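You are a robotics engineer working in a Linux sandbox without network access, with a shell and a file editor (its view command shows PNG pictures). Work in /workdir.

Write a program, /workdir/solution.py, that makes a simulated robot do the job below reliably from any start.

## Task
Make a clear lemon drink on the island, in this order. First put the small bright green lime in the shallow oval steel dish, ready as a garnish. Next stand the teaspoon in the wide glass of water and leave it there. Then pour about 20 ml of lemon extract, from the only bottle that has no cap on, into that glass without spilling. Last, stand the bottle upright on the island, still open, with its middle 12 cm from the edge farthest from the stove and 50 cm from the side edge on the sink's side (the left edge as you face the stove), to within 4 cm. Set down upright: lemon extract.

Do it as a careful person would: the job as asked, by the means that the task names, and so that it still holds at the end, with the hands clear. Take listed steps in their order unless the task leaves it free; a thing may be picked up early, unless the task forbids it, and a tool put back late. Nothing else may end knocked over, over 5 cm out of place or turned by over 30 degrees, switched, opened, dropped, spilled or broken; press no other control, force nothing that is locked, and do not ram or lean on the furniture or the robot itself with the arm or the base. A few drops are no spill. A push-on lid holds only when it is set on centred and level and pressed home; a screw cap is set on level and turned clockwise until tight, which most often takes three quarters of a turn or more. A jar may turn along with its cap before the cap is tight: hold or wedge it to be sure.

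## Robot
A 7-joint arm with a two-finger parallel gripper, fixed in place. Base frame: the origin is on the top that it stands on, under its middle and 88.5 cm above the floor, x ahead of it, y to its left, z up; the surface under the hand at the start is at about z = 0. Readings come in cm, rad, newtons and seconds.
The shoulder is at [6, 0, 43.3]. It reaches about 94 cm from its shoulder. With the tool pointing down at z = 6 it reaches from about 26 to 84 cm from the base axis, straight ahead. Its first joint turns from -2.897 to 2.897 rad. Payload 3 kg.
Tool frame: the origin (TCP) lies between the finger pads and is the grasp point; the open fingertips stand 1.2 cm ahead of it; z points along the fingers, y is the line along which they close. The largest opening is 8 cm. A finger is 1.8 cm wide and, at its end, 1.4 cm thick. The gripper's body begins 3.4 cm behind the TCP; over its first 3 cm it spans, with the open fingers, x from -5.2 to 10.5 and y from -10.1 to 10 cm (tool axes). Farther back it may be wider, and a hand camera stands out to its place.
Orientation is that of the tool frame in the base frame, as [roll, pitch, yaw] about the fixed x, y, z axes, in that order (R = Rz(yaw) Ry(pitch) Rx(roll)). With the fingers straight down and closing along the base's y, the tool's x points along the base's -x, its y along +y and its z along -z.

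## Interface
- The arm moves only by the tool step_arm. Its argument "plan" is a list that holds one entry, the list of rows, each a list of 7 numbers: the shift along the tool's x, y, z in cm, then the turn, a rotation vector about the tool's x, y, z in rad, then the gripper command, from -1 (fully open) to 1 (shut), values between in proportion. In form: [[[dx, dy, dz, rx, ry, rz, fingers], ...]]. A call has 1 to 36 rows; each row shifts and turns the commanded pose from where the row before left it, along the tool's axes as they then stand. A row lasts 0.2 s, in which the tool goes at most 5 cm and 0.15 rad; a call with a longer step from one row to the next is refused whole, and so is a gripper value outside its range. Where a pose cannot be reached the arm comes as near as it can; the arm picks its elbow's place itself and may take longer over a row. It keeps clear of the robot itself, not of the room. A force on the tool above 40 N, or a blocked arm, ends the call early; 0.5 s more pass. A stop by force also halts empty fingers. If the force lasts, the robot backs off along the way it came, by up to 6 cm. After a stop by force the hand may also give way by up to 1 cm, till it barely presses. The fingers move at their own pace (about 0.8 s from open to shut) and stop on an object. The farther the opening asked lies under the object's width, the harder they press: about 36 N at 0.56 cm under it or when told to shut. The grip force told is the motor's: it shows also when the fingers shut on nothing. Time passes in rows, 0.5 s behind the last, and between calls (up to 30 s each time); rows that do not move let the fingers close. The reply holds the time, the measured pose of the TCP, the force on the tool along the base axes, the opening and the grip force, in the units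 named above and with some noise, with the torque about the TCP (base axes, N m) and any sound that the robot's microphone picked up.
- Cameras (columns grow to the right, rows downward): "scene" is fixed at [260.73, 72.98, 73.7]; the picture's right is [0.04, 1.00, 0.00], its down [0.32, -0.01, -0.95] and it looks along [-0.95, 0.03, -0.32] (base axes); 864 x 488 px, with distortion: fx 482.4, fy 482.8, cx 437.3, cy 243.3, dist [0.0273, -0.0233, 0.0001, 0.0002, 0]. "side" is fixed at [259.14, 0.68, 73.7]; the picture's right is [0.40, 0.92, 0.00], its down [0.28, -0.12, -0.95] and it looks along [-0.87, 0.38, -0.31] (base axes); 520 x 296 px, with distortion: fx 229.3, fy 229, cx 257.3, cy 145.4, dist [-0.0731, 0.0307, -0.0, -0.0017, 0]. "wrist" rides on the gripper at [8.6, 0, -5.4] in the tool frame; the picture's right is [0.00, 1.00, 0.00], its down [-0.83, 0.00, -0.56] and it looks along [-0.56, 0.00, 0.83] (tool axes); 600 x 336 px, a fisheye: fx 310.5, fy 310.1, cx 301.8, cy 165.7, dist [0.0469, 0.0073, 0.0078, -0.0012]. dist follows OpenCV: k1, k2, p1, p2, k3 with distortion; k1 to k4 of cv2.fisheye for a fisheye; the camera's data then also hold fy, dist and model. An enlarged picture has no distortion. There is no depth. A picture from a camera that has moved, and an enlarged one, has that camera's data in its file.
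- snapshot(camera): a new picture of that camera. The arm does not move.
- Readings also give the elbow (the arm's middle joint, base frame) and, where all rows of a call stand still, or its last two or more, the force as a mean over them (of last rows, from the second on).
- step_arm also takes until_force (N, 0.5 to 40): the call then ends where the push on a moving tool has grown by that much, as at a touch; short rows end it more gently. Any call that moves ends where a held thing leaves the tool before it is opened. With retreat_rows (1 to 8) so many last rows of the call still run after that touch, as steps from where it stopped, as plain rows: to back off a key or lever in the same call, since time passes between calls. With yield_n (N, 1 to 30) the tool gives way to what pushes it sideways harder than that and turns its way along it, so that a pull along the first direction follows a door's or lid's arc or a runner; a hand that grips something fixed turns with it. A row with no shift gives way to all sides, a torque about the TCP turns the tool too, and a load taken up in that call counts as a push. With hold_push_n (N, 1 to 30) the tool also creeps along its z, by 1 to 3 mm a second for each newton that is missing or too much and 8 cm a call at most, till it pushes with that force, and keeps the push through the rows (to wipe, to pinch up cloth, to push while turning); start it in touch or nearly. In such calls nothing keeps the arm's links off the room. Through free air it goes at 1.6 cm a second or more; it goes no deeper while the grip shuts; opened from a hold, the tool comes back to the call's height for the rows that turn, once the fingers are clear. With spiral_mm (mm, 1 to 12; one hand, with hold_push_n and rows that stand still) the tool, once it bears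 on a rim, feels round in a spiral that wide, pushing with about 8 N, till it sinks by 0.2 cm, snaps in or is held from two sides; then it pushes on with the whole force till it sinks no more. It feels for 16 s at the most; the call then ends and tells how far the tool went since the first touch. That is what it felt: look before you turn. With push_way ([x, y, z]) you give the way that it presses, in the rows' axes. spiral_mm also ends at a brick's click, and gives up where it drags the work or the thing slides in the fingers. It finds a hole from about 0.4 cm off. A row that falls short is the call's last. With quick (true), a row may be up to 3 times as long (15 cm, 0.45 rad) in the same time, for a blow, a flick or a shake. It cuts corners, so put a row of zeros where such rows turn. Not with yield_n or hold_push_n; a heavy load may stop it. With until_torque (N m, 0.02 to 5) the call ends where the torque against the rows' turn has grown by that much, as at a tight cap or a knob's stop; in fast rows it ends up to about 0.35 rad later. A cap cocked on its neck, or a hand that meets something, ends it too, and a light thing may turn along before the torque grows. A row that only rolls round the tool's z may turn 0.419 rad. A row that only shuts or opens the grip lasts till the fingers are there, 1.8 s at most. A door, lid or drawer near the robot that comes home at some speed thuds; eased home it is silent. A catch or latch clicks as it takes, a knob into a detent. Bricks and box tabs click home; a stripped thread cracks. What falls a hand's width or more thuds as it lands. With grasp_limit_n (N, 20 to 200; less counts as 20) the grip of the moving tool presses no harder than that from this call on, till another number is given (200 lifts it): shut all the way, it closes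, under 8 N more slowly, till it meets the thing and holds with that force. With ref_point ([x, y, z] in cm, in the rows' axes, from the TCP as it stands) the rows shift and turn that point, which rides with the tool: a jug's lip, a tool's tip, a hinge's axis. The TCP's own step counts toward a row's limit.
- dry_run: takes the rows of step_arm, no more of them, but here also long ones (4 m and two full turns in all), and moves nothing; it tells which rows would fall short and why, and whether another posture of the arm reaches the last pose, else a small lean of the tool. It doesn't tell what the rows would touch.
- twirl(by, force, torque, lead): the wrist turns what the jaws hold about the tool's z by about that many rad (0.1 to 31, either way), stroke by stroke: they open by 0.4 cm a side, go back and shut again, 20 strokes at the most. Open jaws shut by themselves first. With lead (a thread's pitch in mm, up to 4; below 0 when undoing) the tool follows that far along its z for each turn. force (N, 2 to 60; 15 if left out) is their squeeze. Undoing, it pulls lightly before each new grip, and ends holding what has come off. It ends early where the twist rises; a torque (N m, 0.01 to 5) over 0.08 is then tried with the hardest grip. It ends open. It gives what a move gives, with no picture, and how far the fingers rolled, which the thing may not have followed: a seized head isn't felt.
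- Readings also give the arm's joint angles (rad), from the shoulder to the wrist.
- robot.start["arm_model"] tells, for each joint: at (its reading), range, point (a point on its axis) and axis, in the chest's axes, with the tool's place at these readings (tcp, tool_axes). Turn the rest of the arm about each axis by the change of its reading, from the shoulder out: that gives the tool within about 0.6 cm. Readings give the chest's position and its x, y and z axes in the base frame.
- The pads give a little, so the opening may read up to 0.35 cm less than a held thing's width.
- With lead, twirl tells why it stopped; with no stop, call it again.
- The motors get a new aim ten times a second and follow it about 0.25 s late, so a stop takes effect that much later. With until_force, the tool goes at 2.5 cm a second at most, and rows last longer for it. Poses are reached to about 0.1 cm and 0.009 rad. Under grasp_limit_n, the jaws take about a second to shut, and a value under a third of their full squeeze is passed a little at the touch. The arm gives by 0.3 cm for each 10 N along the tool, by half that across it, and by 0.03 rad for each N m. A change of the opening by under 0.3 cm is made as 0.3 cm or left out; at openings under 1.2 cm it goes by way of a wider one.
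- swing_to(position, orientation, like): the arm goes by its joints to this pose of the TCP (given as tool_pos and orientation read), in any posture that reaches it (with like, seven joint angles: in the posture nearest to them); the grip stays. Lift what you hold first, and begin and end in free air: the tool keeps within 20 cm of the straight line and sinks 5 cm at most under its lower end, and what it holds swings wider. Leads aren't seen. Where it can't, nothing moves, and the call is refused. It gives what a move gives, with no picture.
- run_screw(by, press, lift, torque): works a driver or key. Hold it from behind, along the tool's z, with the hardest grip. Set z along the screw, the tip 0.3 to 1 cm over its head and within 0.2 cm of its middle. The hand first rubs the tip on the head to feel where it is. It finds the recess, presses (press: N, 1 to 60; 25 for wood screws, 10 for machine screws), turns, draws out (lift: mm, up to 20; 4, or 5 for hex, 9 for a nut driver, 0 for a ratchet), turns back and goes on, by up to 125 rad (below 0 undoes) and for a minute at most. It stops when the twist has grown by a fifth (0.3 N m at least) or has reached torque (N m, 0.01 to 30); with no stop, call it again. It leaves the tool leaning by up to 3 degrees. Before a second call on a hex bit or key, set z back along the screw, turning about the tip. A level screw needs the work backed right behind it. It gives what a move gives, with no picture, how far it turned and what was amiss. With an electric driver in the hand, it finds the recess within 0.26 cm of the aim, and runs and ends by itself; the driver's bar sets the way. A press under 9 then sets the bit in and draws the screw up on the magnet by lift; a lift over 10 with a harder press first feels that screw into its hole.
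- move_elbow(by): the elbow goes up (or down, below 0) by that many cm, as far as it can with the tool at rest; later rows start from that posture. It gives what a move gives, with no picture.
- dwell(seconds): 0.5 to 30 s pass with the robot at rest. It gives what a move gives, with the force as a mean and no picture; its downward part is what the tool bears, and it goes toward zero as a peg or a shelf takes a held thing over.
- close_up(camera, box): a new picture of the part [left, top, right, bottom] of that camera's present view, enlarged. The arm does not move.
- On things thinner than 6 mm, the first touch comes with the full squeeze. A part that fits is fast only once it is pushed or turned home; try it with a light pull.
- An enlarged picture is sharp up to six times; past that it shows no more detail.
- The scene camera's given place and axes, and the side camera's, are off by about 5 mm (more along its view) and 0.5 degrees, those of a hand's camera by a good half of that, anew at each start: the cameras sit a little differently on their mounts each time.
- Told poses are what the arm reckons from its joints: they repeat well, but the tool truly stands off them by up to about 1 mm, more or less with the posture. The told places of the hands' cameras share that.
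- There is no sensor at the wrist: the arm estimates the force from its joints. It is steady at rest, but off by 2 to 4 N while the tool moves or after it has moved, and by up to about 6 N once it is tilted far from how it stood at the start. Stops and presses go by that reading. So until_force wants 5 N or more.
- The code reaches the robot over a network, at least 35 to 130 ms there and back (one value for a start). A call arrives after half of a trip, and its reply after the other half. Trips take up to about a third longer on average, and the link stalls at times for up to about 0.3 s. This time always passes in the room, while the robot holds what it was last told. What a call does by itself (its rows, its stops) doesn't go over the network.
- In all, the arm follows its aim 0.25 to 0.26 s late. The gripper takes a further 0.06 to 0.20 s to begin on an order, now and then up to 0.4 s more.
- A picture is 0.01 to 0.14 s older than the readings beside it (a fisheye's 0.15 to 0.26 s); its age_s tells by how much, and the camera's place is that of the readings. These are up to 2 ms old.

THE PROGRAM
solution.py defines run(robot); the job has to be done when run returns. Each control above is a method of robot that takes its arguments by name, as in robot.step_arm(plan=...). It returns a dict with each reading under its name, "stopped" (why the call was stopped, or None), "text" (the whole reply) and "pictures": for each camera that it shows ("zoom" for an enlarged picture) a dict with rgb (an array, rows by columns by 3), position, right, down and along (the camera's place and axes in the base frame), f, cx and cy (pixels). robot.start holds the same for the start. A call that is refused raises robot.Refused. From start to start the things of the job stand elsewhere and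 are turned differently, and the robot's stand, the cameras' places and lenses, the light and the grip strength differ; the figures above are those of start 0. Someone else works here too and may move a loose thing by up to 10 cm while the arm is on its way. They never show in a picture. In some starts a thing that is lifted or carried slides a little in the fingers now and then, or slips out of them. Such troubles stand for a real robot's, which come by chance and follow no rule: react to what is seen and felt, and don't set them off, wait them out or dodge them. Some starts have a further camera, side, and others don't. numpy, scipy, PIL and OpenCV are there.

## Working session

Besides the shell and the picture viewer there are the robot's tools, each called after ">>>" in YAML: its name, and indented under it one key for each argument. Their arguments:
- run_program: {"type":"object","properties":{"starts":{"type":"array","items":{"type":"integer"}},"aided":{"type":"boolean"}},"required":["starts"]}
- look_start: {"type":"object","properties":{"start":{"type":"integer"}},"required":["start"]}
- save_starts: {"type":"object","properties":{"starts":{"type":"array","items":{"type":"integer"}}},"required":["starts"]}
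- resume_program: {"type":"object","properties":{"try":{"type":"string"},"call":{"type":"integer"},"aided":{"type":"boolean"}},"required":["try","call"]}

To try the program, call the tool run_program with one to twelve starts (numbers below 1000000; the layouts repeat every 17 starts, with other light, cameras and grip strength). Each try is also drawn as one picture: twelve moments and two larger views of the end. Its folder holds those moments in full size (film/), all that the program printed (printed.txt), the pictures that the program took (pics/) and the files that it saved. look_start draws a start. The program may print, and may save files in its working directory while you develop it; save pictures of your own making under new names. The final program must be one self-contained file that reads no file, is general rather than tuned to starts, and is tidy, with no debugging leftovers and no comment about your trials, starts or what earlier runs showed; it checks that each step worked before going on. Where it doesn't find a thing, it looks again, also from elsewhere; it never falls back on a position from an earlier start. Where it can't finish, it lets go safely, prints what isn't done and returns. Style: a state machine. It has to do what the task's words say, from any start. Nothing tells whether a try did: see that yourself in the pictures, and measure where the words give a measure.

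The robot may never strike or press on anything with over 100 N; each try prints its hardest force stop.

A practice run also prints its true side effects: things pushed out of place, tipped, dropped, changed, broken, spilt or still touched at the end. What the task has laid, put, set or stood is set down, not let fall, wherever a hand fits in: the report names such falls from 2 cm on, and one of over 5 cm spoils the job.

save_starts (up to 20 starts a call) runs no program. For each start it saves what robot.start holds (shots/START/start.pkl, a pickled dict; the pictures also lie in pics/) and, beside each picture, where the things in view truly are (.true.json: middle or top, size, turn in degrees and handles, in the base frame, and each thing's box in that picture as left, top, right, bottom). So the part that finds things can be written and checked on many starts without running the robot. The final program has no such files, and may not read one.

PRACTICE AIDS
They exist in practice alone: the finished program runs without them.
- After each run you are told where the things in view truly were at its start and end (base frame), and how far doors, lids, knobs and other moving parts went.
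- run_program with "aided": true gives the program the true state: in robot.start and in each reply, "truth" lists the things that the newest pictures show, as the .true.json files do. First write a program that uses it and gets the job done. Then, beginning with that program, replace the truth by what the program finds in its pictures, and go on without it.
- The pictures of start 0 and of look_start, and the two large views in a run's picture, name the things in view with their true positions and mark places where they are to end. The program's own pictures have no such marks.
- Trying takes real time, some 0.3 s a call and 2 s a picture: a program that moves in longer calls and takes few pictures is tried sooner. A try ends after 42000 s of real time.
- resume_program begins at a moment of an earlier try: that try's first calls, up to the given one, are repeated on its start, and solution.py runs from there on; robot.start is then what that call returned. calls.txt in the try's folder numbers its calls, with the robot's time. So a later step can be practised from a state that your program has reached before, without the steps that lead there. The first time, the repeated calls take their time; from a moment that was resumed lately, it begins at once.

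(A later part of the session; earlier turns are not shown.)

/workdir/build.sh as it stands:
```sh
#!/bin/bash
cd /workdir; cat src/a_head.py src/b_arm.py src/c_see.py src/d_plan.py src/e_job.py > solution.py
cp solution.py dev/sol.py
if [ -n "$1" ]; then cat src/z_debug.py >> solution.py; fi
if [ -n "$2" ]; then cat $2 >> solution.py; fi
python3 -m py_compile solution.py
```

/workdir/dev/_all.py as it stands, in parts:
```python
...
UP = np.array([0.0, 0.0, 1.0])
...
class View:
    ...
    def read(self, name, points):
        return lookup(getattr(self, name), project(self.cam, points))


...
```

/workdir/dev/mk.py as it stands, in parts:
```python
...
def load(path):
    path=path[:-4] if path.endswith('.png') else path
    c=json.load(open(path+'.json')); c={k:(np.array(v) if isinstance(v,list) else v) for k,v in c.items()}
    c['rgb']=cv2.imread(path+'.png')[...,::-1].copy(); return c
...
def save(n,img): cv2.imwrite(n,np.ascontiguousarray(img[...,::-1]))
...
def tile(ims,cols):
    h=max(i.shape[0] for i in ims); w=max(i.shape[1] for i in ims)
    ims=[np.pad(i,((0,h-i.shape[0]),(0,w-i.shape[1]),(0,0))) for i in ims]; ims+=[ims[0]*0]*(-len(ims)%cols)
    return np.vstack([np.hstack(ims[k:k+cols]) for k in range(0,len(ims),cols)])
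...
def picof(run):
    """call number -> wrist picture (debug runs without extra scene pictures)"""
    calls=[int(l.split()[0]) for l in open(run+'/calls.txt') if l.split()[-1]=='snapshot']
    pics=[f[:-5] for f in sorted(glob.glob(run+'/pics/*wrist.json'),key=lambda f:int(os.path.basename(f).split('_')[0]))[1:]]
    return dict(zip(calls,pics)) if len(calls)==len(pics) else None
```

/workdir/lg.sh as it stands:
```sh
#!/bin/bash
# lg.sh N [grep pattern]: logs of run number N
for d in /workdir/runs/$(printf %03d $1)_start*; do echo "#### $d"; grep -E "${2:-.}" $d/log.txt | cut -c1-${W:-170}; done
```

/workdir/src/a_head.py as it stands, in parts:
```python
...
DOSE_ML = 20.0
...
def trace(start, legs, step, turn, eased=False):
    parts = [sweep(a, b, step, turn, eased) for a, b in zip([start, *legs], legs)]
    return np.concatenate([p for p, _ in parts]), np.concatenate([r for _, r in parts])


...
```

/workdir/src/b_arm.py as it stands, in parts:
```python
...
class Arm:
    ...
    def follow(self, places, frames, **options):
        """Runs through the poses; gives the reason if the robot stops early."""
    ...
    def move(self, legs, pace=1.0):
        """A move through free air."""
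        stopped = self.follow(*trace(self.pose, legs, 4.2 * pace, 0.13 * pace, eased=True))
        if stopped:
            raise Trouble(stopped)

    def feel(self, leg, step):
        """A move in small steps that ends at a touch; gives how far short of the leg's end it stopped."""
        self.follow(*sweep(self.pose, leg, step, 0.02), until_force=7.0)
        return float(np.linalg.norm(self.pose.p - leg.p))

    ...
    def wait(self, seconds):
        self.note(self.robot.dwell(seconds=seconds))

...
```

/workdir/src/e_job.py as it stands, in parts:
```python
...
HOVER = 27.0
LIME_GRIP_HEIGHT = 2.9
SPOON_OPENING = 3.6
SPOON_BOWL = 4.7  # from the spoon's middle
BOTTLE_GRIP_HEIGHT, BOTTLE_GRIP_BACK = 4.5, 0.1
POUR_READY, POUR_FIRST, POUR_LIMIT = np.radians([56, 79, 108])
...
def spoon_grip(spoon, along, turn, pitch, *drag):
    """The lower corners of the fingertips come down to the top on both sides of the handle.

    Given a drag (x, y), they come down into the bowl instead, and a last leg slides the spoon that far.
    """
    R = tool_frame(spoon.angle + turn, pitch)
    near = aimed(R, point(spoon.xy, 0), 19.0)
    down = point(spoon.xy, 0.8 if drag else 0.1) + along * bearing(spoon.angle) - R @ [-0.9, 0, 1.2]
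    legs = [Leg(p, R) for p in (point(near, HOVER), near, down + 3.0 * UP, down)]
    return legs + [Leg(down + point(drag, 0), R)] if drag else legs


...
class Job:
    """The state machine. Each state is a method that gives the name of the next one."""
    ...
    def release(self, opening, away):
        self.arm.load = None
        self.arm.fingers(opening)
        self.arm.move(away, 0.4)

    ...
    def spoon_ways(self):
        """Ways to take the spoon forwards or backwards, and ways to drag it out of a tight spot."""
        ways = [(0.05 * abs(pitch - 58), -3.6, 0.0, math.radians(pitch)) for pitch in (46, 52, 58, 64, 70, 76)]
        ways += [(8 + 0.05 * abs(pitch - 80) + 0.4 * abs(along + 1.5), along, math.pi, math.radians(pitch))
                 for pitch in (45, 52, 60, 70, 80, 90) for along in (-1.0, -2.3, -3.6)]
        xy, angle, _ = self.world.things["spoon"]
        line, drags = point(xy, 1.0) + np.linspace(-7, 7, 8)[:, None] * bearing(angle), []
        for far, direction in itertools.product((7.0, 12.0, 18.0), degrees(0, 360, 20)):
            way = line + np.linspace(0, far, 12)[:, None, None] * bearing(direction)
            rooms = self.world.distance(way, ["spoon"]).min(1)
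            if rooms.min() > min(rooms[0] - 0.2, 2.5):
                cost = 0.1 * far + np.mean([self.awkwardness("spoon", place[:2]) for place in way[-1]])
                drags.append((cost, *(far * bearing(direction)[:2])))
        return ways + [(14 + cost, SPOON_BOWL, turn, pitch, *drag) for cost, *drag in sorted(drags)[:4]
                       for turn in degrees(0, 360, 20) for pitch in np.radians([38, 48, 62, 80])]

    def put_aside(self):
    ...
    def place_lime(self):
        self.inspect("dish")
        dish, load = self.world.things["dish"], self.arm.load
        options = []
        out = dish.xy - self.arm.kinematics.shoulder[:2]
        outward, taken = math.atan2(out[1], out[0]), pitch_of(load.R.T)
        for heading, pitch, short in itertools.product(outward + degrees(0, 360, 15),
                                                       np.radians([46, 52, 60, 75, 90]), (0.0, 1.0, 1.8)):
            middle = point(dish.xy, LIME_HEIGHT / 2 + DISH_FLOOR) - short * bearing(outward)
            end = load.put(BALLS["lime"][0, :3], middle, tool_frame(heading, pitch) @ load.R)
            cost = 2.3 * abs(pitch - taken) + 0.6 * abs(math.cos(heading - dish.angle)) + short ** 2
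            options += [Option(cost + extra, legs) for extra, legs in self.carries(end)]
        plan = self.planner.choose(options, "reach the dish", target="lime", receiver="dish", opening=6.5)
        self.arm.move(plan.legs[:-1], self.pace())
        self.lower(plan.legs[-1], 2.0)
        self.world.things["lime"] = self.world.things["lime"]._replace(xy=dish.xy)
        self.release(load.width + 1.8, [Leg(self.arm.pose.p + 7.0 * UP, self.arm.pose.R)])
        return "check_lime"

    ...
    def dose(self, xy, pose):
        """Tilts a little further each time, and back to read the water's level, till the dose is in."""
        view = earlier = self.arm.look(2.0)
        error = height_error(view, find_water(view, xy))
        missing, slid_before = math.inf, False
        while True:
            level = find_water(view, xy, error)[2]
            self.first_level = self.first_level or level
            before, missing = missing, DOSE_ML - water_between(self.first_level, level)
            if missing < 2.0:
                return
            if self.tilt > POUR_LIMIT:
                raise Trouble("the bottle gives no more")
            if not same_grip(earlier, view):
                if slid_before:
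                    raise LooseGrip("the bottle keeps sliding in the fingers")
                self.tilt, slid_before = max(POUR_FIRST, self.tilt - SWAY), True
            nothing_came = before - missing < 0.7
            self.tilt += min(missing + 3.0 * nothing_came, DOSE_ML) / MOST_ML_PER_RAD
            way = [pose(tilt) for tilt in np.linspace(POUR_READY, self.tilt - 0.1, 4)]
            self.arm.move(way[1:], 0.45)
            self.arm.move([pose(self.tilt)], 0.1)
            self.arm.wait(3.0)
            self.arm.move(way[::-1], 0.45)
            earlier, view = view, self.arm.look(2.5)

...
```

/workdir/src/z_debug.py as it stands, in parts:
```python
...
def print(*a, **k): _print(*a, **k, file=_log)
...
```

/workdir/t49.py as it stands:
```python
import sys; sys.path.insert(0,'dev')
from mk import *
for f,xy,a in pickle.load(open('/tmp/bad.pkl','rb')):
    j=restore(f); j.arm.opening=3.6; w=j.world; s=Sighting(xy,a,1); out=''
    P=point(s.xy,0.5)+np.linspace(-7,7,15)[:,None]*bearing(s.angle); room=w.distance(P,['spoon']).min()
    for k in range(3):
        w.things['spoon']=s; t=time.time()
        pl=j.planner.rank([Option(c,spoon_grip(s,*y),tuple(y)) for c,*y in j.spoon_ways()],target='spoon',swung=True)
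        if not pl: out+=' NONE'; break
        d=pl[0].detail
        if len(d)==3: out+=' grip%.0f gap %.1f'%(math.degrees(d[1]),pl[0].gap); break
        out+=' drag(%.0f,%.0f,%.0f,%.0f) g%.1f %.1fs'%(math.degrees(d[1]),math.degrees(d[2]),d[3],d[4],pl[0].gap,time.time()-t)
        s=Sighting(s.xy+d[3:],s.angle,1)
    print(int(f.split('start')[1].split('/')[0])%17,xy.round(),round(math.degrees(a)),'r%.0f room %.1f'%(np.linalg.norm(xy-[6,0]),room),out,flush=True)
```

```bash
cd /workdir && python3 - <<'E'
def sub(f,a,b):
    s=open(f).read(); assert s.count(a)==1,(f,a,s.count(a)); open(f,'w').write(s.replace(a,b))
f='src/e_job.py'
sub(f,'''        return ways + [(14 + cost, SPOON_BOWL, turn, pitch, *drag) for cost, *drag in sorted(drags)[:4]
                       for turn in degrees(0, 360, 20) for pitch in np.radians([38, 48, 62, 80])]
''','''        holds = [(14, SPOON_BOWL, turn) for turn in degrees(0, 360, 20)]
        holds += [(16, SPOON_END, turn) for turn in degrees(0, 360, 20) if abs(math.cos(turn)) > 0.4]
        return ways + [(cost + extra, *hold, pitch, *drag) for cost, *hold in holds
                       for pitch in np.radians([38, 48, 62, 80]) for extra, *drag in sorted(drags)[:4]]
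''')
sub(f,"SPOON_BOWL = 4.7  # from the spoon's middle\n","SPOON_BOWL, SPOON_END = 4.7, -5.0  # from the spoon's middle\n")
sub(f,"they come down into the bowl instead, and","they come down on the spoon instead, and")
sub(f,"0.8 if drag else 0.1","0.6 if drag else 0.1")
E
sed -i "s/drag(%.0f,%.0f,%.0f,%.0f) g%.1f %.1fs'%(/drag(%.0f,%.0f,%.0f,%.0f,%.0f) g%.1f %.1fs'%(d[0],/" t49.py; timeout 560 python3 t49.py | grep -E "^1[35]|NONE|\(-5"
```

```text
0 [ 65. -41.] 350 r71 room 1.7  drag(-5,60,48,-17,-6) g2.0 0.7s grip0 gap 2.4
13 [ 88. -32.] 340 r88 room 3.3  NONE
13 [ 86. -35.] 328 r88 room 1.6  drag(-5,340,62,-5,4) g0.2 0.2s grip0 gap 2.0
15 [ 88. -26.] 35 r86 room 8.2  drag(-5,340,62,-7,2) g0.2 0.2s grip0 gap 1.6
15 [ 73. -29.] 43 r73 room 2.5  drag(5,260,80,-4,-6) g1.5 0.4s grip0 gap 1.8
15 [ 80. -32.] 33 r81 room 2.1  drag(-5,240,62,4,6) g1.7 0.3s grip0 gap 1.2
15 [ 83. -32.] 47 r83 room 2.7  NONE
15 [ 88. -29.] 33 r87 room 5.2  NONE
```

```bash
cd /workdir && sed -i 's/holds += \[(16, SPOON_END/holds += [(18, SPOON_END/' src/e_job.py && cat > /tmp/x_force.py <<'E'
_sw = Job.spoon_ways
def _forced(job):
    ways = _sw(job); n = job.visits['pick_spoon']
    return [w for w in ways if w[1] == (SPOON_END if n == 1 else SPOON_BOWL)] if n <= 2 else ways
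Job.spoon_ways = _forced
E
./build.sh debug /tmp/x_force.py
```

```text
(no output)
```

>>> run_program:
  starts: [64,66,69]
  aided: true

```text
start 64: the program ran to its end; ended at 507 s after 293 calls; force stops 0; side effects: spoon rest was pushed out of place; picture: runs/020_start64/film.png
truly, at the start (base frame, cm): lime middle [15.8, -60.7, 2.3], turned 96.0 degrees; steel spoon rest middle [54.5, -65.1, 0.9], turned 128.0 degrees; teaspoon middle [78.8, -32.5, 0.7], turned -32.0 degrees; glass top [29.4, -67.2, 0.9], turned 86.0 degrees; two-tier wire stand middle [164.2, 146.5, 18.1], turned 0.0 degrees; lemon extract bottle middle [7.7, -72.7, 5.4], turned -119.0 degrees; tasting glass middle [29.4, -67.2, 4.6], turned 86.0 degrees; island top top [48.1, -27.5, 0.0], turned 0.0 degrees; vanilla extract bottle cap middle [10.5, -46.2, 10.3], turned -3.0 degrees; mint extract bottle cap middle [2.5, -47.0, 10.3], turned 6.0 degrees; vanilla extract bottle middle [10.5, -46.2, 5.4], turned -3.0 degrees; mint extract bottle middle [2.5, -47.0, 5.4], turned 6.0 degrees; avocado middle [35.7, -28.3, 5.7], turned 0.0 degrees; banana bunch middle [21.8, -11.5, 5.0], turned 0.0 degrees; avocado middle [41.1, -24.0, 6.0], turned 0.0 degrees
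truly, at the end (base frame, cm): lime middle [47.3, -66.7, 2.5], turned 73.0 degrees; steel spoon rest middle [50.0, -68.1, 0.9], turned 142.0 degrees; teaspoon middle [30.0, -68.4, 6.6], turned 105.0 degrees; glass top [29.4, -67.2, 0.9], turned 86.0 degrees; two-tier wire stand middle [164.2, 146.5, 18.1], turned 0.0 degrees; lemon extract bottle middle [37.9, -62.6, 5.4], turned -175.0 degrees; tasting glass middle [29.4, -67.2, 4.6], turned 86.0 degrees; avocado middle [35.7, -28.3, 5.7], turned 0.0 degrees; avocado middle [52.2, -29.0, 5.6], turned 0.0 degrees; avocado middle [41.1, -24.0, 6.0], turned 0.0 degrees; avocado middle [62.9, -29.8, 5.6], turned 0.0 degrees; vanilla extract bottle cap middle [10.5, -46.2, 10.3], turned -3.0 degrees; vanilla extract bottle middle [10.5, -46.2, 5.4], turned -3.0 degrees; avocado middle [48.5, -17.1, 5.3], turned 0.0 degrees; avocado middle [57.7, -19.4, 6.0], turned 0.0 degrees; small measuring glass middle [73.5, -45.0, 2.8], turned 0.0 degrees
END [0, 1, 2, 3] {'survey': 3, 'pick_spoon': 3}

start 66: the program ran to its end; ended at 601 s after 352 calls; force stops 0; side effects: none; picture: runs/020_start66/film.png
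truly, at the start (base frame, cm): lime middle [30.9, -40.4, 2.3], turned 159.0 degrees; steel spoon rest middle [44.7, -44.1, 0.9], turned -133.0 degrees; teaspoon middle [80.6, -26.0, 0.7], turned 33.0 degrees; glass top [27.3, -53.4, 0.9], turned 54.0 degrees; two-tier wire stand middle [164.2, 151.5, 18.1], turned 0.0 degrees; lemon extract bottle middle [4.5, -53.3, 5.4], turned -150.0 degrees; tasting glass middle [27.3, -53.4, 4.6], turned 54.0 degrees; island top top [48.1, -22.5, 0.0], turned 0.0 degrees; mint extract bottle cap middle [2.5, -42.0, 10.3], turned 6.0 degrees; vanilla extract bottle cap middle [10.5, -41.2, 10.3], turned -3.0 degrees; mint extract bottle middle [2.5, -42.0, 5.4], turned 6.0 degrees; vanilla extract bottle middle [10.5, -41.2, 5.4], turned -3.0 degrees; lemon extract bottle cap middle [-5.0, -60.0, 0.7], turned 0.0 degrees
truly, at the end (base frame, cm): lime middle [44.7, -44.0, 2.7], turned -145.0 degrees; steel spoon rest middle [44.7, -44.1, 0.9], turned -133.0 degrees; teaspoon middle [26.6, -52.4, 6.6], turned -53.0 degrees; glass top [27.3, -53.4, 0.9], turned 54.0 degrees; two-tier wire stand middle [164.2, 151.5, 18.1], turned 0.0 degrees; lemon extract bottle middle [38.5, -60.1, 5.4], turned 78.0 degrees; tasting glass middle [27.3, -53.4, 4.6], turned 54.0 degrees; island top top [48.1, -22.5, 0.0], turned 0.0 degrees; avocado middle [52.2, -24.0, 5.6], turned 0.0 degrees; avocado middle [62.9, -24.8, 5.6], turned 0.0 degrees; small measuring glass middle [73.5, -40.0, 2.8], turned 0.0 degrees; avocado middle [35.7, -23.3, 5.7], turned 0.0 degrees; avocado middle [41.1, -19.0, 6.0], turned 0.0 degrees; orange concentrate bottle cap middle [84.0, -41.5, 10.3], turned 10.0 degrees; avocado middle [57.7, -14.4, 6.0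], turned 0.0 degrees; orange concentrate bottle middle [84.0, -41.5, 5.4], turned 10.0 degrees
truly, parts that move: left island drawer slides from 0 (shut) to 380 (open) mm: 0 at the start, 0 to 0 on the way, 0 at the end; right island drawer slides from 0 (shut) to 380 (open) mm: 0 at the start, 0 to 0 on the way, 0 at the end
END [0, 1, 2, 3] {'survey': 4, 'pick_spoon': 3, 'clear_hand': 2, 'pick_bottle': 2, 'pour': 3}

start 69: the program ran to its end; ended at 597 s after 373 calls; force stops 0; side effects: none; picture: runs/020_start69/film.png
truly, at the start (base frame, cm): lime middle [41.4, -44.1, 2.3], turned 167.0 degrees; steel spoon rest middle [71.1, -53.1, 0.9], turned 96.0 degrees; teaspoon middle [51.1, -44.7, 0.7], turned -113.0 degrees; glass top [13.6, -46.3, 0.9], turned -89.0 degrees; two-tier wire stand middle [164.2, 156.5, 18.1], turned 0.0 degrees; lemon extract bottle middle [1.0, -60.8, 5.4], turned 121.0 degrees; tasting glass middle [13.6, -46.3, 4.6], turned -89.0 degrees; island top top [48.1, -17.5, 0.0], turned 0.0 degrees; avocado middle [35.7, -18.3, 5.7], turned 0.0 degrees; avocado middle [52.2, -19.0, 5.6], turned 0.0 degrees; avocado middle [41.1, -14.0, 6.0], turned 0.0 degrees; vanilla extract bottle cap middle [10.5, -36.2, 10.3], turned -3.0 degrees; avocado middle [62.9, -19.8, 5.6], turned 0.0 degrees; avocado middle [48.5, -7.1, 5.3], turned 0.0 degrees
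truly, at the end (base frame, cm): lime middle [71.6, -51.8, 2.8], turned -10.0 degrees; steel spoon rest middle [71.1, -53.1, 0.9], turned 96.0 degrees; teaspoon middle [12.4, -46.8, 6.6], turned 12.0 degrees; glass top [13.6, -46.3, 0.9], turned -89.0 degrees; two-tier wire stand middle [164.2, 156.5, 18.1], turned 0.0 degrees; lemon extract bottle middle [38.0, -54.1, 5.4], turned -135.0 degrees; tasting glass middle [13.6, -46.3, 4.6], turned -89.0 degrees; island top top [48.1, -17.5, 0.0], turned 0.0 degrees; vanilla extract bottle cap middle [10.5, -36.2, 10.3], turned -3.0 degrees; vanilla extract bottle middle [10.5, -36.2, 5.4], turned -3.0 degrees; mint extract bottle cap middle [2.5, -37.0, 10.3], turned 6.0 degrees; lemon extract bottle cap middle [-5.0, -55.0, 0.7], turned 0.0 degrees; mint extract bottle middle [2.5, -37.0, 5.4], turned 6.0 degrees
END [0, 1, 2, 3] {'survey': 4, 'pick_spoon': 3, 'pick_bottle': 2, 'pour': 2}
```

```bash
cd /workdir && W=150 ./lg.sh 20 '^[a-z_]+: |poured [12][0-9]|TRUTH|stopped|sound|heard|legs 5 detail \[|legs 4 detail \[' | grep -v '^$'
```

```text
#### /workdir/runs/020_start64
      [TRUTH t=135.6 lime: [52.3, -56.3, 13.1] -> [47.3, -66.7, 2.5] yaw 73.0 tilt 129]
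      [TRUTH t=135.6 dish: [54.5, -65.1, 0.9] -> [50.0, -68.1, 0.9] yaw 142.0 tilt 0]
   plan of 224 cpu 0.2: cost 27.49 gap 2.4 head -30 pitch 80 z 11 twist 0 legs 5 detail [-286.    0.   80.  307.  258.]
      [TRUTH t=172.4 spoon: [78.8, -32.5, 0.7] -> [84.1, -28.0, 0.7] yaw -32.0 tilt 0]
pick_spoon: no clear way to take the spoon
   plan of 536 cpu 0.2: cost 1.51 gap 2.0 head -29 pitch 70 z 10 twist 0 legs 4 detail [-206.    0.   70.]
      [TRUTH t=283.6 split tomato: [77.8, -15.6, 2.8] -> [86.5, -5.7, 3.0] yaw 0.0 tilt 0]
      [TRUTH t=340.6 spoon: [29.4, -67.7, 7.9] -> [30.0, -68.4, 6.6] yaw 105.0 tilt 56]
   tilt 90.7 level 6.746 poured 16.1
   tilt 91.6 level 6.880 poured 21.2
      [TRUTH t=506.7 bottle: [24.0, -68.9, 12.5] -> [37.9, -62.6, 5.4] yaw -175.0 tilt 0]
#### /workdir/runs/020_start66
      [TRUTH t=134.1 lime: [44.6, -34.4, 12.7] -> [44.7, -44.0, 2.7] yaw -145.0 tilt 0]
   plan of 224 cpu 0.2: cost 43.58 gap 0.4 head 12 pitch 80 z 11 twist 0 legs 5 detail [-286.  340.   80.  307.  258.]
      [TRUTH t=171.9 spoon: [80.6, -26.0, 0.7] -> [86.0, -21.5, 0.7] yaw 33.0 tilt 0]
pick_spoon: no clear way to take the spoon
   plan of 536 cpu 0.1: cost 2.16 gap 1.9 head 33 pitch 52 z 9 twist 0 legs 4 detail [-206.    0.   52.]
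      [TRUTH t=351.1 spoon: [26.0, -52.4, 7.7] -> [26.6, -52.4, 6.6] yaw -53.0 tilt 57]
      [call 244 step_arm stopped: stopped in row 9: the held thing left the tool; the commanded pose is now the measured one at [12.64, -61.94, 11.54]
pour: stopped in row 9: the held thing left the tool; the commanded pose is now the measured one
pour: the bottle slipped out of the fingers
      [TRUTH t=395.7 bottle: [4.5, -53.3, 5.4] -> [11.7, -60.7, 5.4] yaw -147.0 tilt 0]
   tilt 87.6 level 6.654 poured 14.2
   tilt 88.9 level 6.746 poured 17.7
   tilt 89.5 level 6.820 poured 20.5
      [TRUTH t=600.6 bottle: [21.2, -53.3, 12.4] -> [38.5, -60.1, 5.4] yaw 78.0 tilt 0]
#### /workdir/runs/020_start69
      [TRUTH t=131.1 lime: [62.1, -50.8, 12.6] -> [71.6, -51.8, 2.8] yaw -10.0 tilt 23]
   plan of 224 cpu 0.5: cost 18.70 gap 4.4 head -113 pitch 62 z 10 twist 0 legs 5 detail [-286.    0.   62. -401.    0.]
      [TRUTH t=165.4 spoon: [51.1, -44.7, 0.7] -> [44.3, -44.7, 0.7] yaw -112.0 tilt 5]
   plan of 288 cpu 0.3: cost 14.70 gap 5.9 head -111 pitch 80 z 11 twist 0 legs 5 detail [ 269.    0.   80. -401.    0.]
      [TRUTH t=240.2 spoon: [44.3, -44.7, 0.7] -> [37.3, -44.5, 0.7] yaw -111.0 tilt 0]
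   plan of 536 cpu 0.3: cost 0.00 gap 3.5 head -110 pitch 58 z 10 twist 0 legs 4 detail [-206.    0.   58.]
      [TRUTH t=349.0 spoon: [12.3, -46.9, 7.9] -> [12.4, -46.8, 6.6] yaw 12.0 tilt 56]
pour: the bottle has slid in the fingers
      [TRUTH t=398.6 bottle: [-1.0, -54.7, 9.5] -> [4.9, -54.7, 5.4] yaw 161.0 tilt 0]
   tilt 91.1 level 6.750 poured 16.4
   tilt 91.9 level 6.780 poured 17.5
   tilt 92.5 level 6.804 poured 18.4
      [TRUTH t=596.6 bottle: [15.2, -52.2, 12.5] -> [38.0, -54.1, 5.4] yaw -135.0 tilt 0]
```

```bash
cd /workdir; sed -n '/== pick_lime/,/== pick_spoon/p' runs/020_start64/log.txt | cut -c1-200 | head -30; sed -n 79,96p runs/020_start64/calls.txt | tr '\n' ';'; ls runs/020_start64/film | head -20; cat > t50.py <<'E'
import sys; sys.path.insert(0,'dev')
from mk import *
P=picof('runs/020_start64'); print({k:v[-12:] for k,v in P.items() if 70<k<100} if P else None)
save('/tmp/a.png',tile([load(P[k])['rgb'] for k in P if 74<k<97],2))
E
python3 t50.py
```

```text
== pick_lime call 67 t=75.5
   plan of 64 cpu 0.2: cost 0.30 gap 3.9 head -75 pitch 90 z 11 twist 0 legs 3 detail [180.  90.]
   sight #72 lime [ 15.88 -60.4 ] a90 s0.91 err [0.08 0.3 ] -6 shift 0.48
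   sight #75 lime [ 15.84 -60.08] a90 s0.88 err [0.04 0.62] -6 shift 0.32
   feel short 0.20 at [ 15.88 -60.26   2.82]
   gripped 4.45 [-0.16  0.    2.81]
== place_lime call 79 t=112.7
   plan of 1512 cpu 0.5: cost 3.93 gap 2.4 head -75 pitch 50 z 13 twist 15 legs 3 detail 285.0
      [held #83 t=118.0 lime off (own axes) [0.6  0.   0.09] tilt 41 vs 40 open 4.45]
   sight #83 dish [ 54.68 -65.24] a130 s0.92 err [ 0.18 -0.14] 2 shift 0.09
   plan of 3960 cpu 0.6: cost 2.02 gap 2.8 head -68 pitch 60 z 7 twist 7 legs 3 detail None
   feel short 0.06 at [ 54.69 -65.12   5.72]
   feel short 0.82 at [ 54.68 -65.11   3.24]
== check_lime call 89 t=131.1
   plan of 176 cpu 0.2: cost 0.47 gap 6.3 head -75 pitch 62 z 24 twist -7 legs 3 detail 285.0
      [TRUTH t=135.6 lime: [52.3, -56.3, 13.1] -> [47.3, -66.7, 2.5] yaw 73.0 tilt 129]
      [TRUTH t=135.6 dish: [54.5, -65.1, 0.9] -> [50.0, -68.1, 0.9] yaw 142.0 tilt 0]
   sight #94 dish [ 50.32 -68.16] a140 s0.82 err [ 0.32 -0.06] -2 shift 5.42
   sight #96 lime [ 47.32 -66.48] a60 s0.81 err [0.02 0.22] -13 shift 7.99
== pick_spoon call 96 t=137.3
79 112.7 s step_arm;80 113.3 s dry_run;81 116.9 s step_arm;82 118.0 s dwell;83 118.1 s snapshot;84 119.4 s dry_run;85 121.7 s step_arm;86 123.3 s step_arm;87 127.3 s step_arm;88 129.3 s step_arm;89 131.1 s step_arm;90 132.3 s step_arm;91 132.5 s dry_run;92 134.5 s step_arm;93 135.6 s dwell;94 135.7 s snapshot;95 137.3 s dwell;96 137.4 s snapshot;00_0s.png
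01_24s.png
02_50s.png
03_67s.png
04_107s.png
05_135s.png
06_174s.png
07_221s.png
08_289s.png
09_340s.png
10_427s.png
11_507s.png
{72: 'cs/086_wrist', 75: 'cs/089_wrist', 83: 'cs/099_wrist', 94: 'cs/113_wrist', 96: 'cs/115_wrist'}
```

View /tmp/a.png

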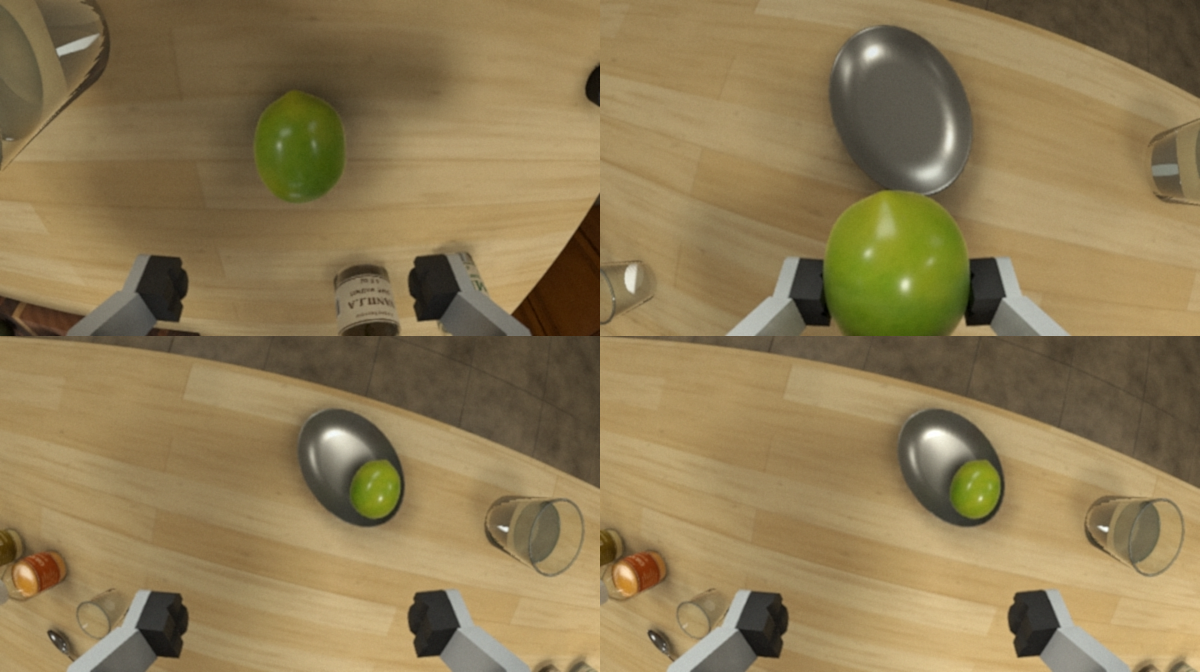

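```bash
cd /workdir && cat > /tmp/x_rel.py <<'E'
def run(robot):
    def show(tag, rep=None):
        r = robot.snapshot(camera='wrist')
        T = {t['name']: t for t in r['truth']}
        print(tag, r['clock'], 'tcp', r['tool_pos'], 'F', r['ft_force'], 'open', r['opening'], *[(n, T[n]['centre'], T[n]['yaw'], T[n]['tilt']) for n in ('lime', 'steel spoon rest') if n in T])
        return r
    r = show('start')
    g = 1 - 2 * 6.25 / 8
    robot.step_arm(plan=[[[0, 0, 0, 0, 0, 0, g]] * 2]); show('opened')
    robot.dwell(seconds=1.0); r = show('waited')
    R = Rotation.from_euler('xyz', r['orientation']).as_matrix()
    for k in range(3):
        robot.step_arm(plan=[[[*(UP @ R * 0.5), 0, 0, 0, g]] * 2]); show('up')
E
./build.sh debug /tmp/x_rel.py
```

```text
(no output)
```

>>> resume_program:
  try: "020_start64"
  call: 87
  aided: true

```text
start 64: the program crashed; ended at 127 s after 1 calls; force stops 0; side effects: lime is still touched; picture: runs/021_start64/film.png
truly, at the start (base frame, cm): lime middle [15.8, -60.7, 2.3], turned 96.0 degrees; steel spoon rest middle [54.5, -65.1, 0.9], turned 128.0 degrees; teaspoon middle [78.8, -32.5, 0.7], turned -32.0 degrees; glass top [29.4, -67.2, 0.9], turned 86.0 degrees; two-tier wire stand middle [164.2, 146.5, 18.1], turned 0.0 degrees; lemon extract bottle middle [7.7, -72.7, 5.4], turned -119.0 degrees; tasting glass middle [29.4, -67.2, 4.6], turned 86.0 degrees; island top top [48.1, -27.5, 0.0], turned 0.0 degrees; vanilla extract bottle cap middle [10.5, -46.2, 10.3], turned -3.0 degrees; mint extract bottle cap middle [2.5, -47.0, 10.3], turned 6.0 degrees; vanilla extract bottle middle [10.5, -46.2, 5.4], turned -3.0 degrees; mint extract bottle middle [2.5, -47.0, 5.4],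 turned 6.0 degrees; avocado middle [35.7, -28.3, 5.7], turned 0.0 degrees; banana bunch middle [21.8, -11.5, 5.0], turned 0.0 degrees; avocado middle [41.1, -24.0, 6.0], turned 0.0 degrees
truly, at the end (base frame, cm): lime middle [55.0, -65.7, 3.0], turned 119.0 degrees; steel spoon rest middle [54.5, -65.1, 0.9], turned 128.0 degrees; teaspoon middle [78.8, -32.5, 0.7], turned -32.0 degrees; glass top [29.4, -67.2, 0.9], turned 86.0 degrees; two-tier wire stand middle [164.2, 146.5, 18.1], turned 0.0 degrees; lemon extract bottle middle [7.7, -72.7, 5.4], turned -119.0 degrees; tasting glass middle [29.4, -67.2, 4.6], turned 86.0 degrees; orange concentrate bottle middle [84.0, -46.5, 5.4], turned 10.0 degrees; avocado middle [52.2, -29.0, 5.6], turned 0.0 degrees; avocado middle [62.9, -29.8, 5.6], turned 0.0 degrees; avocado middle [35.7, -28.3, 5.7], turned 0.0 degrees; banana concentrate bottle middle [92.5, -47.0, 5.4], turned -6.0 degrees; banana concentrate bottle cap middle [92.5, -47.0, 10.3], turned -6.0 degrees; avocado middle [41.1, -24.0, 6.0], turned 0.0 degrees
Traceback (most recent call last):
  File "solution.py", line 1750, in run
    r = show('start')
  File "solution.py", line 1748, in show
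    print(tag, r['clock'], 'tcp', r['tool_pos'], 'F', r['ft_force'], 'open', r['opening'], *[(n, T[n]['centre'], T[n]['yaw'], T[n]['tilt']) for n in ('lime', 'steel spoon rest') if n in T])
               ~^^^^^^^^^
KeyError: 'clock'
```

```bash
cd /workdir && cat runs/021_start64/log.txt | cut -c1-220
```

```text
(no output)
```

```bash
cd /workdir && python3 - <<'E'
s=open('/tmp/x_rel.py').read()
s=s.replace("r = robot.snapshot(camera='wrist')\n","r = robot.dwell(seconds=0.5); r.update(robot.snapshot(camera='wrist'))\n").replace("r['clock']","r.get('clock')")
open('/tmp/x_rel.py','w').write(s)
E
./build.sh debug /tmp/x_rel.py
```

```text
(no output)
```

>>> resume_program:
  try: "020_start64"
  call: 87
  aided: true

```text
start 64: the program ran to its end; ended at 141 s after 17 calls; force stops 0; side effects: none; picture: runs/022_start64/film.png
truly, at the start (base frame, cm): lime middle [15.8, -60.7, 2.3], turned 96.0 degrees; steel spoon rest middle [54.5, -65.1, 0.9], turned 128.0 degrees; teaspoon middle [78.8, -32.5, 0.7], turned -32.0 degrees; glass top [29.4, -67.2, 0.9], turned 86.0 degrees; two-tier wire stand middle [164.2, 146.5, 18.1], turned 0.0 degrees; lemon extract bottle middle [7.7, -72.7, 5.4], turned -119.0 degrees; tasting glass middle [29.4, -67.2, 4.6], turned 86.0 degrees; island top top [48.1, -27.5, 0.0], turned 0.0 degrees; vanilla extract bottle cap middle [10.5, -46.2, 10.3], turned -3.0 degrees; mint extract bottle cap middle [2.5, -47.0, 10.3], turned 6.0 degrees; vanilla extract bottle middle [10.5, -46.2, 5.4], turned -3.0 degrees; mint extract bottle middle [2.5, -47.0, 5.4], turned 6.0 degrees; avocado middle [35.7, -28.3, 5.7], turned 0.0 degrees; banana bunch middle [21.8, -11.5, 5.0], turned 0.0 degrees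; avocado middle [41.1, -24.0, 6.0], turned 0.0 degrees
truly, at the end (base frame, cm): lime middle [55.9, -65.8, 2.8], turned 115.0 degrees; steel spoon rest middle [54.5, -64.9, 0.9], turned 128.0 degrees; teaspoon middle [78.8, -32.5, 0.7], turned -32.0 degrees; glass top [29.4, -67.2, 0.9], turned 86.0 degrees; two-tier wire stand middle [164.2, 146.5, 18.1], turned 0.0 degrees; lemon extract bottle middle [7.7, -72.7, 5.4], turned -119.0 degrees; tasting glass middle [29.4, -67.2, 4.6], turned 86.0 degrees; small measuring glass middle [73.5, -45.0, 2.8], turned 0.0 degrees; orange concentrate bottle middle [84.0, -46.5, 5.4], turned 10.0 degrees; avocado middle [52.2, -29.0, 5.6], turned 0.0 degrees; avocado middle [62.9, -29.8, 5.6], turned 0.0 degrees; avocado middle [35.7, -28.3, 5.7], turned 0.0 degrees; banana concentrate bottle middle [92.5, -47.0, 5.4], turned -6.0 degrees; banana concentrate bottle cap middle [92.5, -47.0, 10.3], turned -6.0 degrees; avocado middle [41.1, -24.0, 6.0], turned 0.0 degrees
```

```bash
cd /workdir && cat runs/022_start64/log.txt | cut -c1-220; python3 - <<'E'
import sys; sys.path.insert(0,'dev')
from mk import *
fs=sorted(glob.glob('runs/022_start64/pics/*wrist.png')); print(len(fs))
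save('/tmp/a.png',tile([load(f)['rgb'] for f in [fs[-6],fs[-5],fs[-3],fs[-1]]],2))
E
```

```text
start 128.4 tcp [54.65, -65.01, 3.21] F [1.3, -0.5, 0.0] open 4.45 ('lime', [54.9, -65.6, 3.0], 119.0, 26) ('steel spoon rest', [54.5, -65.1, 0.9], 128.0, 0)
opened 131.0 tcp [54.65, -65.02, 3.2] F [1.0, -0.5, -0.3] open 6.12 ('lime', [55.5, -66.5, 2.7], 111.0, 1) ('steel spoon rest', [54.7, -65.0, 0.9], 127.0, 0)
waited 133.8 tcp [54.65, -65.02, 3.2] F [1.2, -0.7, -0.2] open 6.12 ('lime', [55.5, -66.5, 2.7], 111.0, 0) ('steel spoon rest', [54.7, -65.0, 0.9], 127.0, 0)
up 136.0 tcp [54.67, -65.08, 4.24] F [0.0, -0.8, -0.8] open 6.23 ('lime', [55.9, -65.8, 2.8], 115.0, 19) ('steel spoon rest', [54.5, -64.9, 0.9], 128.0, 0)
up 138.9 tcp [54.62, -65.07, 5.23] F [-0.2, -0.8, -0.5] open 6.23 ('lime', [55.9, -65.8, 2.8], 115.0, 18) ('steel spoon rest', [54.5, -64.9, 0.9], 128.0, 0)
up 141.1 tcp [54.61, -65.12, 6.19] F [-0.3, -0.9, -0.4] open 6.23 ('lime', [55.9, -65.8, 2.8], 115.0, 18) ('steel spoon rest', [54.5, -64.9, 0.9], 128.0, 0)
6
```

View /tmp/a.png

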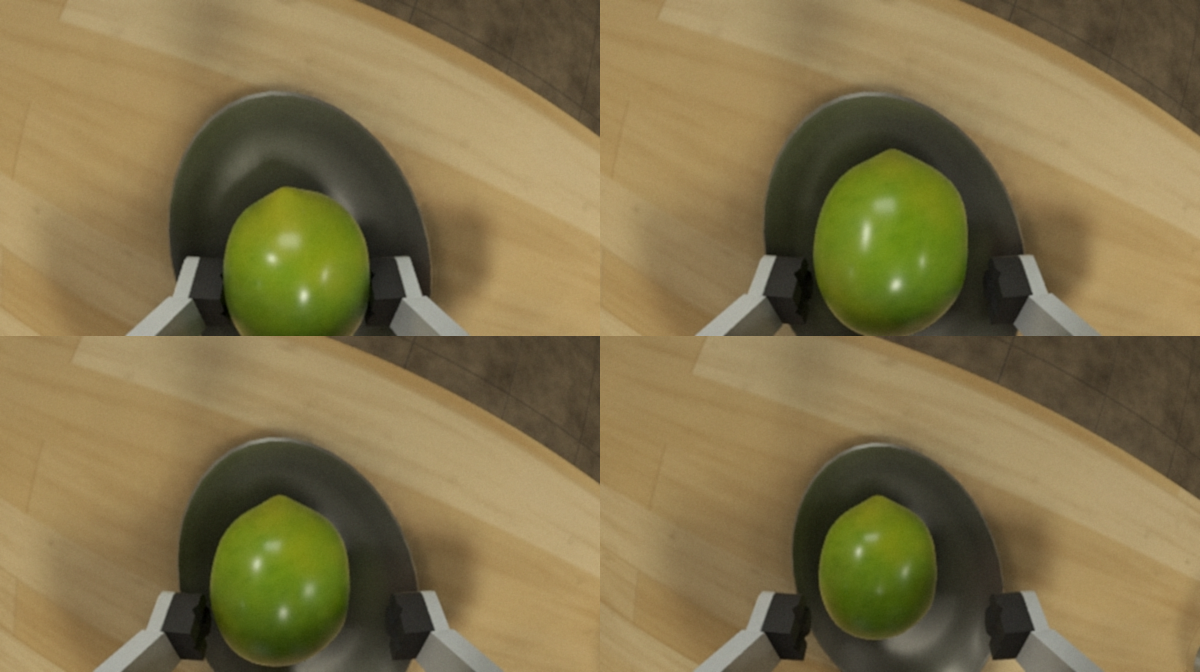

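```bash
cd /workdir; python3 - <<'E'
def sub(f,a,b):
    s=open(f).read(); assert s.count(a)==1,(f,a,s.count(a)); open(f,'w').write(s.replace(a,b))
f='src/e_job.py'
sub(f,"LIME_GRIP_HEIGHT = 2.9\n","LIME_GRIP_HEIGHT = 3.05\nLIME_SLACK = 0.9  # fingers that open any wider wedge themselves in the dish\n")
sub(f,"+ 0.6 * abs(math.cos(heading - dish.angle))","+ 1.2 * abs(math.cos(heading - dish.angle))")
sub(f,"self.release(load.width + 1.8, [","self.release(load.width + LIME_SLACK, [")
sub(f,'''            if missing < 2.0:
                return
''','''            if missing < 2.0:
                print(f"poured {DOSE_ML - missing:.1f} ml")
                return
''')
f='src/b_arm.py' if 'def feel' in open('src/b_arm.py').read() else 'src/a_head.py'
sub(f,'''        """A move through free air."""
        stopped = self.follow(*trace(self.pose, legs, 4.2 * pace, 0.13 * pace, eased=True))
        if stopped:
''','''        """A move through free air. After a stop the fingers get time to show whether the load is gone."""
        stopped = self.follow(*trace(self.pose, legs, 4.2 * pace, 0.13 * pace, eased=True))
        if stopped:
            self.wait(1.0)
''')
E
./build.sh debug; awk 'length>120{print FILENAME":"FNR": "$0}' src/[a-e]*.py; grep -h -B3 "== check_lime" runs/01[2-7]_*/log.txt runs/020*/log.txt | grep "feel short" | awk 'NR%2==0{print $NF}' | tr -d ']' | sort -n | tr '\n' ' '
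```

```text
     3.16 3.17 3.18 3.18 3.21 3.23 3.23 3.24 3.28 3.32 3.32 3.32 3.32 3.32 3.33 3.36 3.37 3.38 3.38 3.41 3.42 3.42 3.43 3.45 3.45 3.53 3.61 3.69 3.82 3.91 3.94 
```

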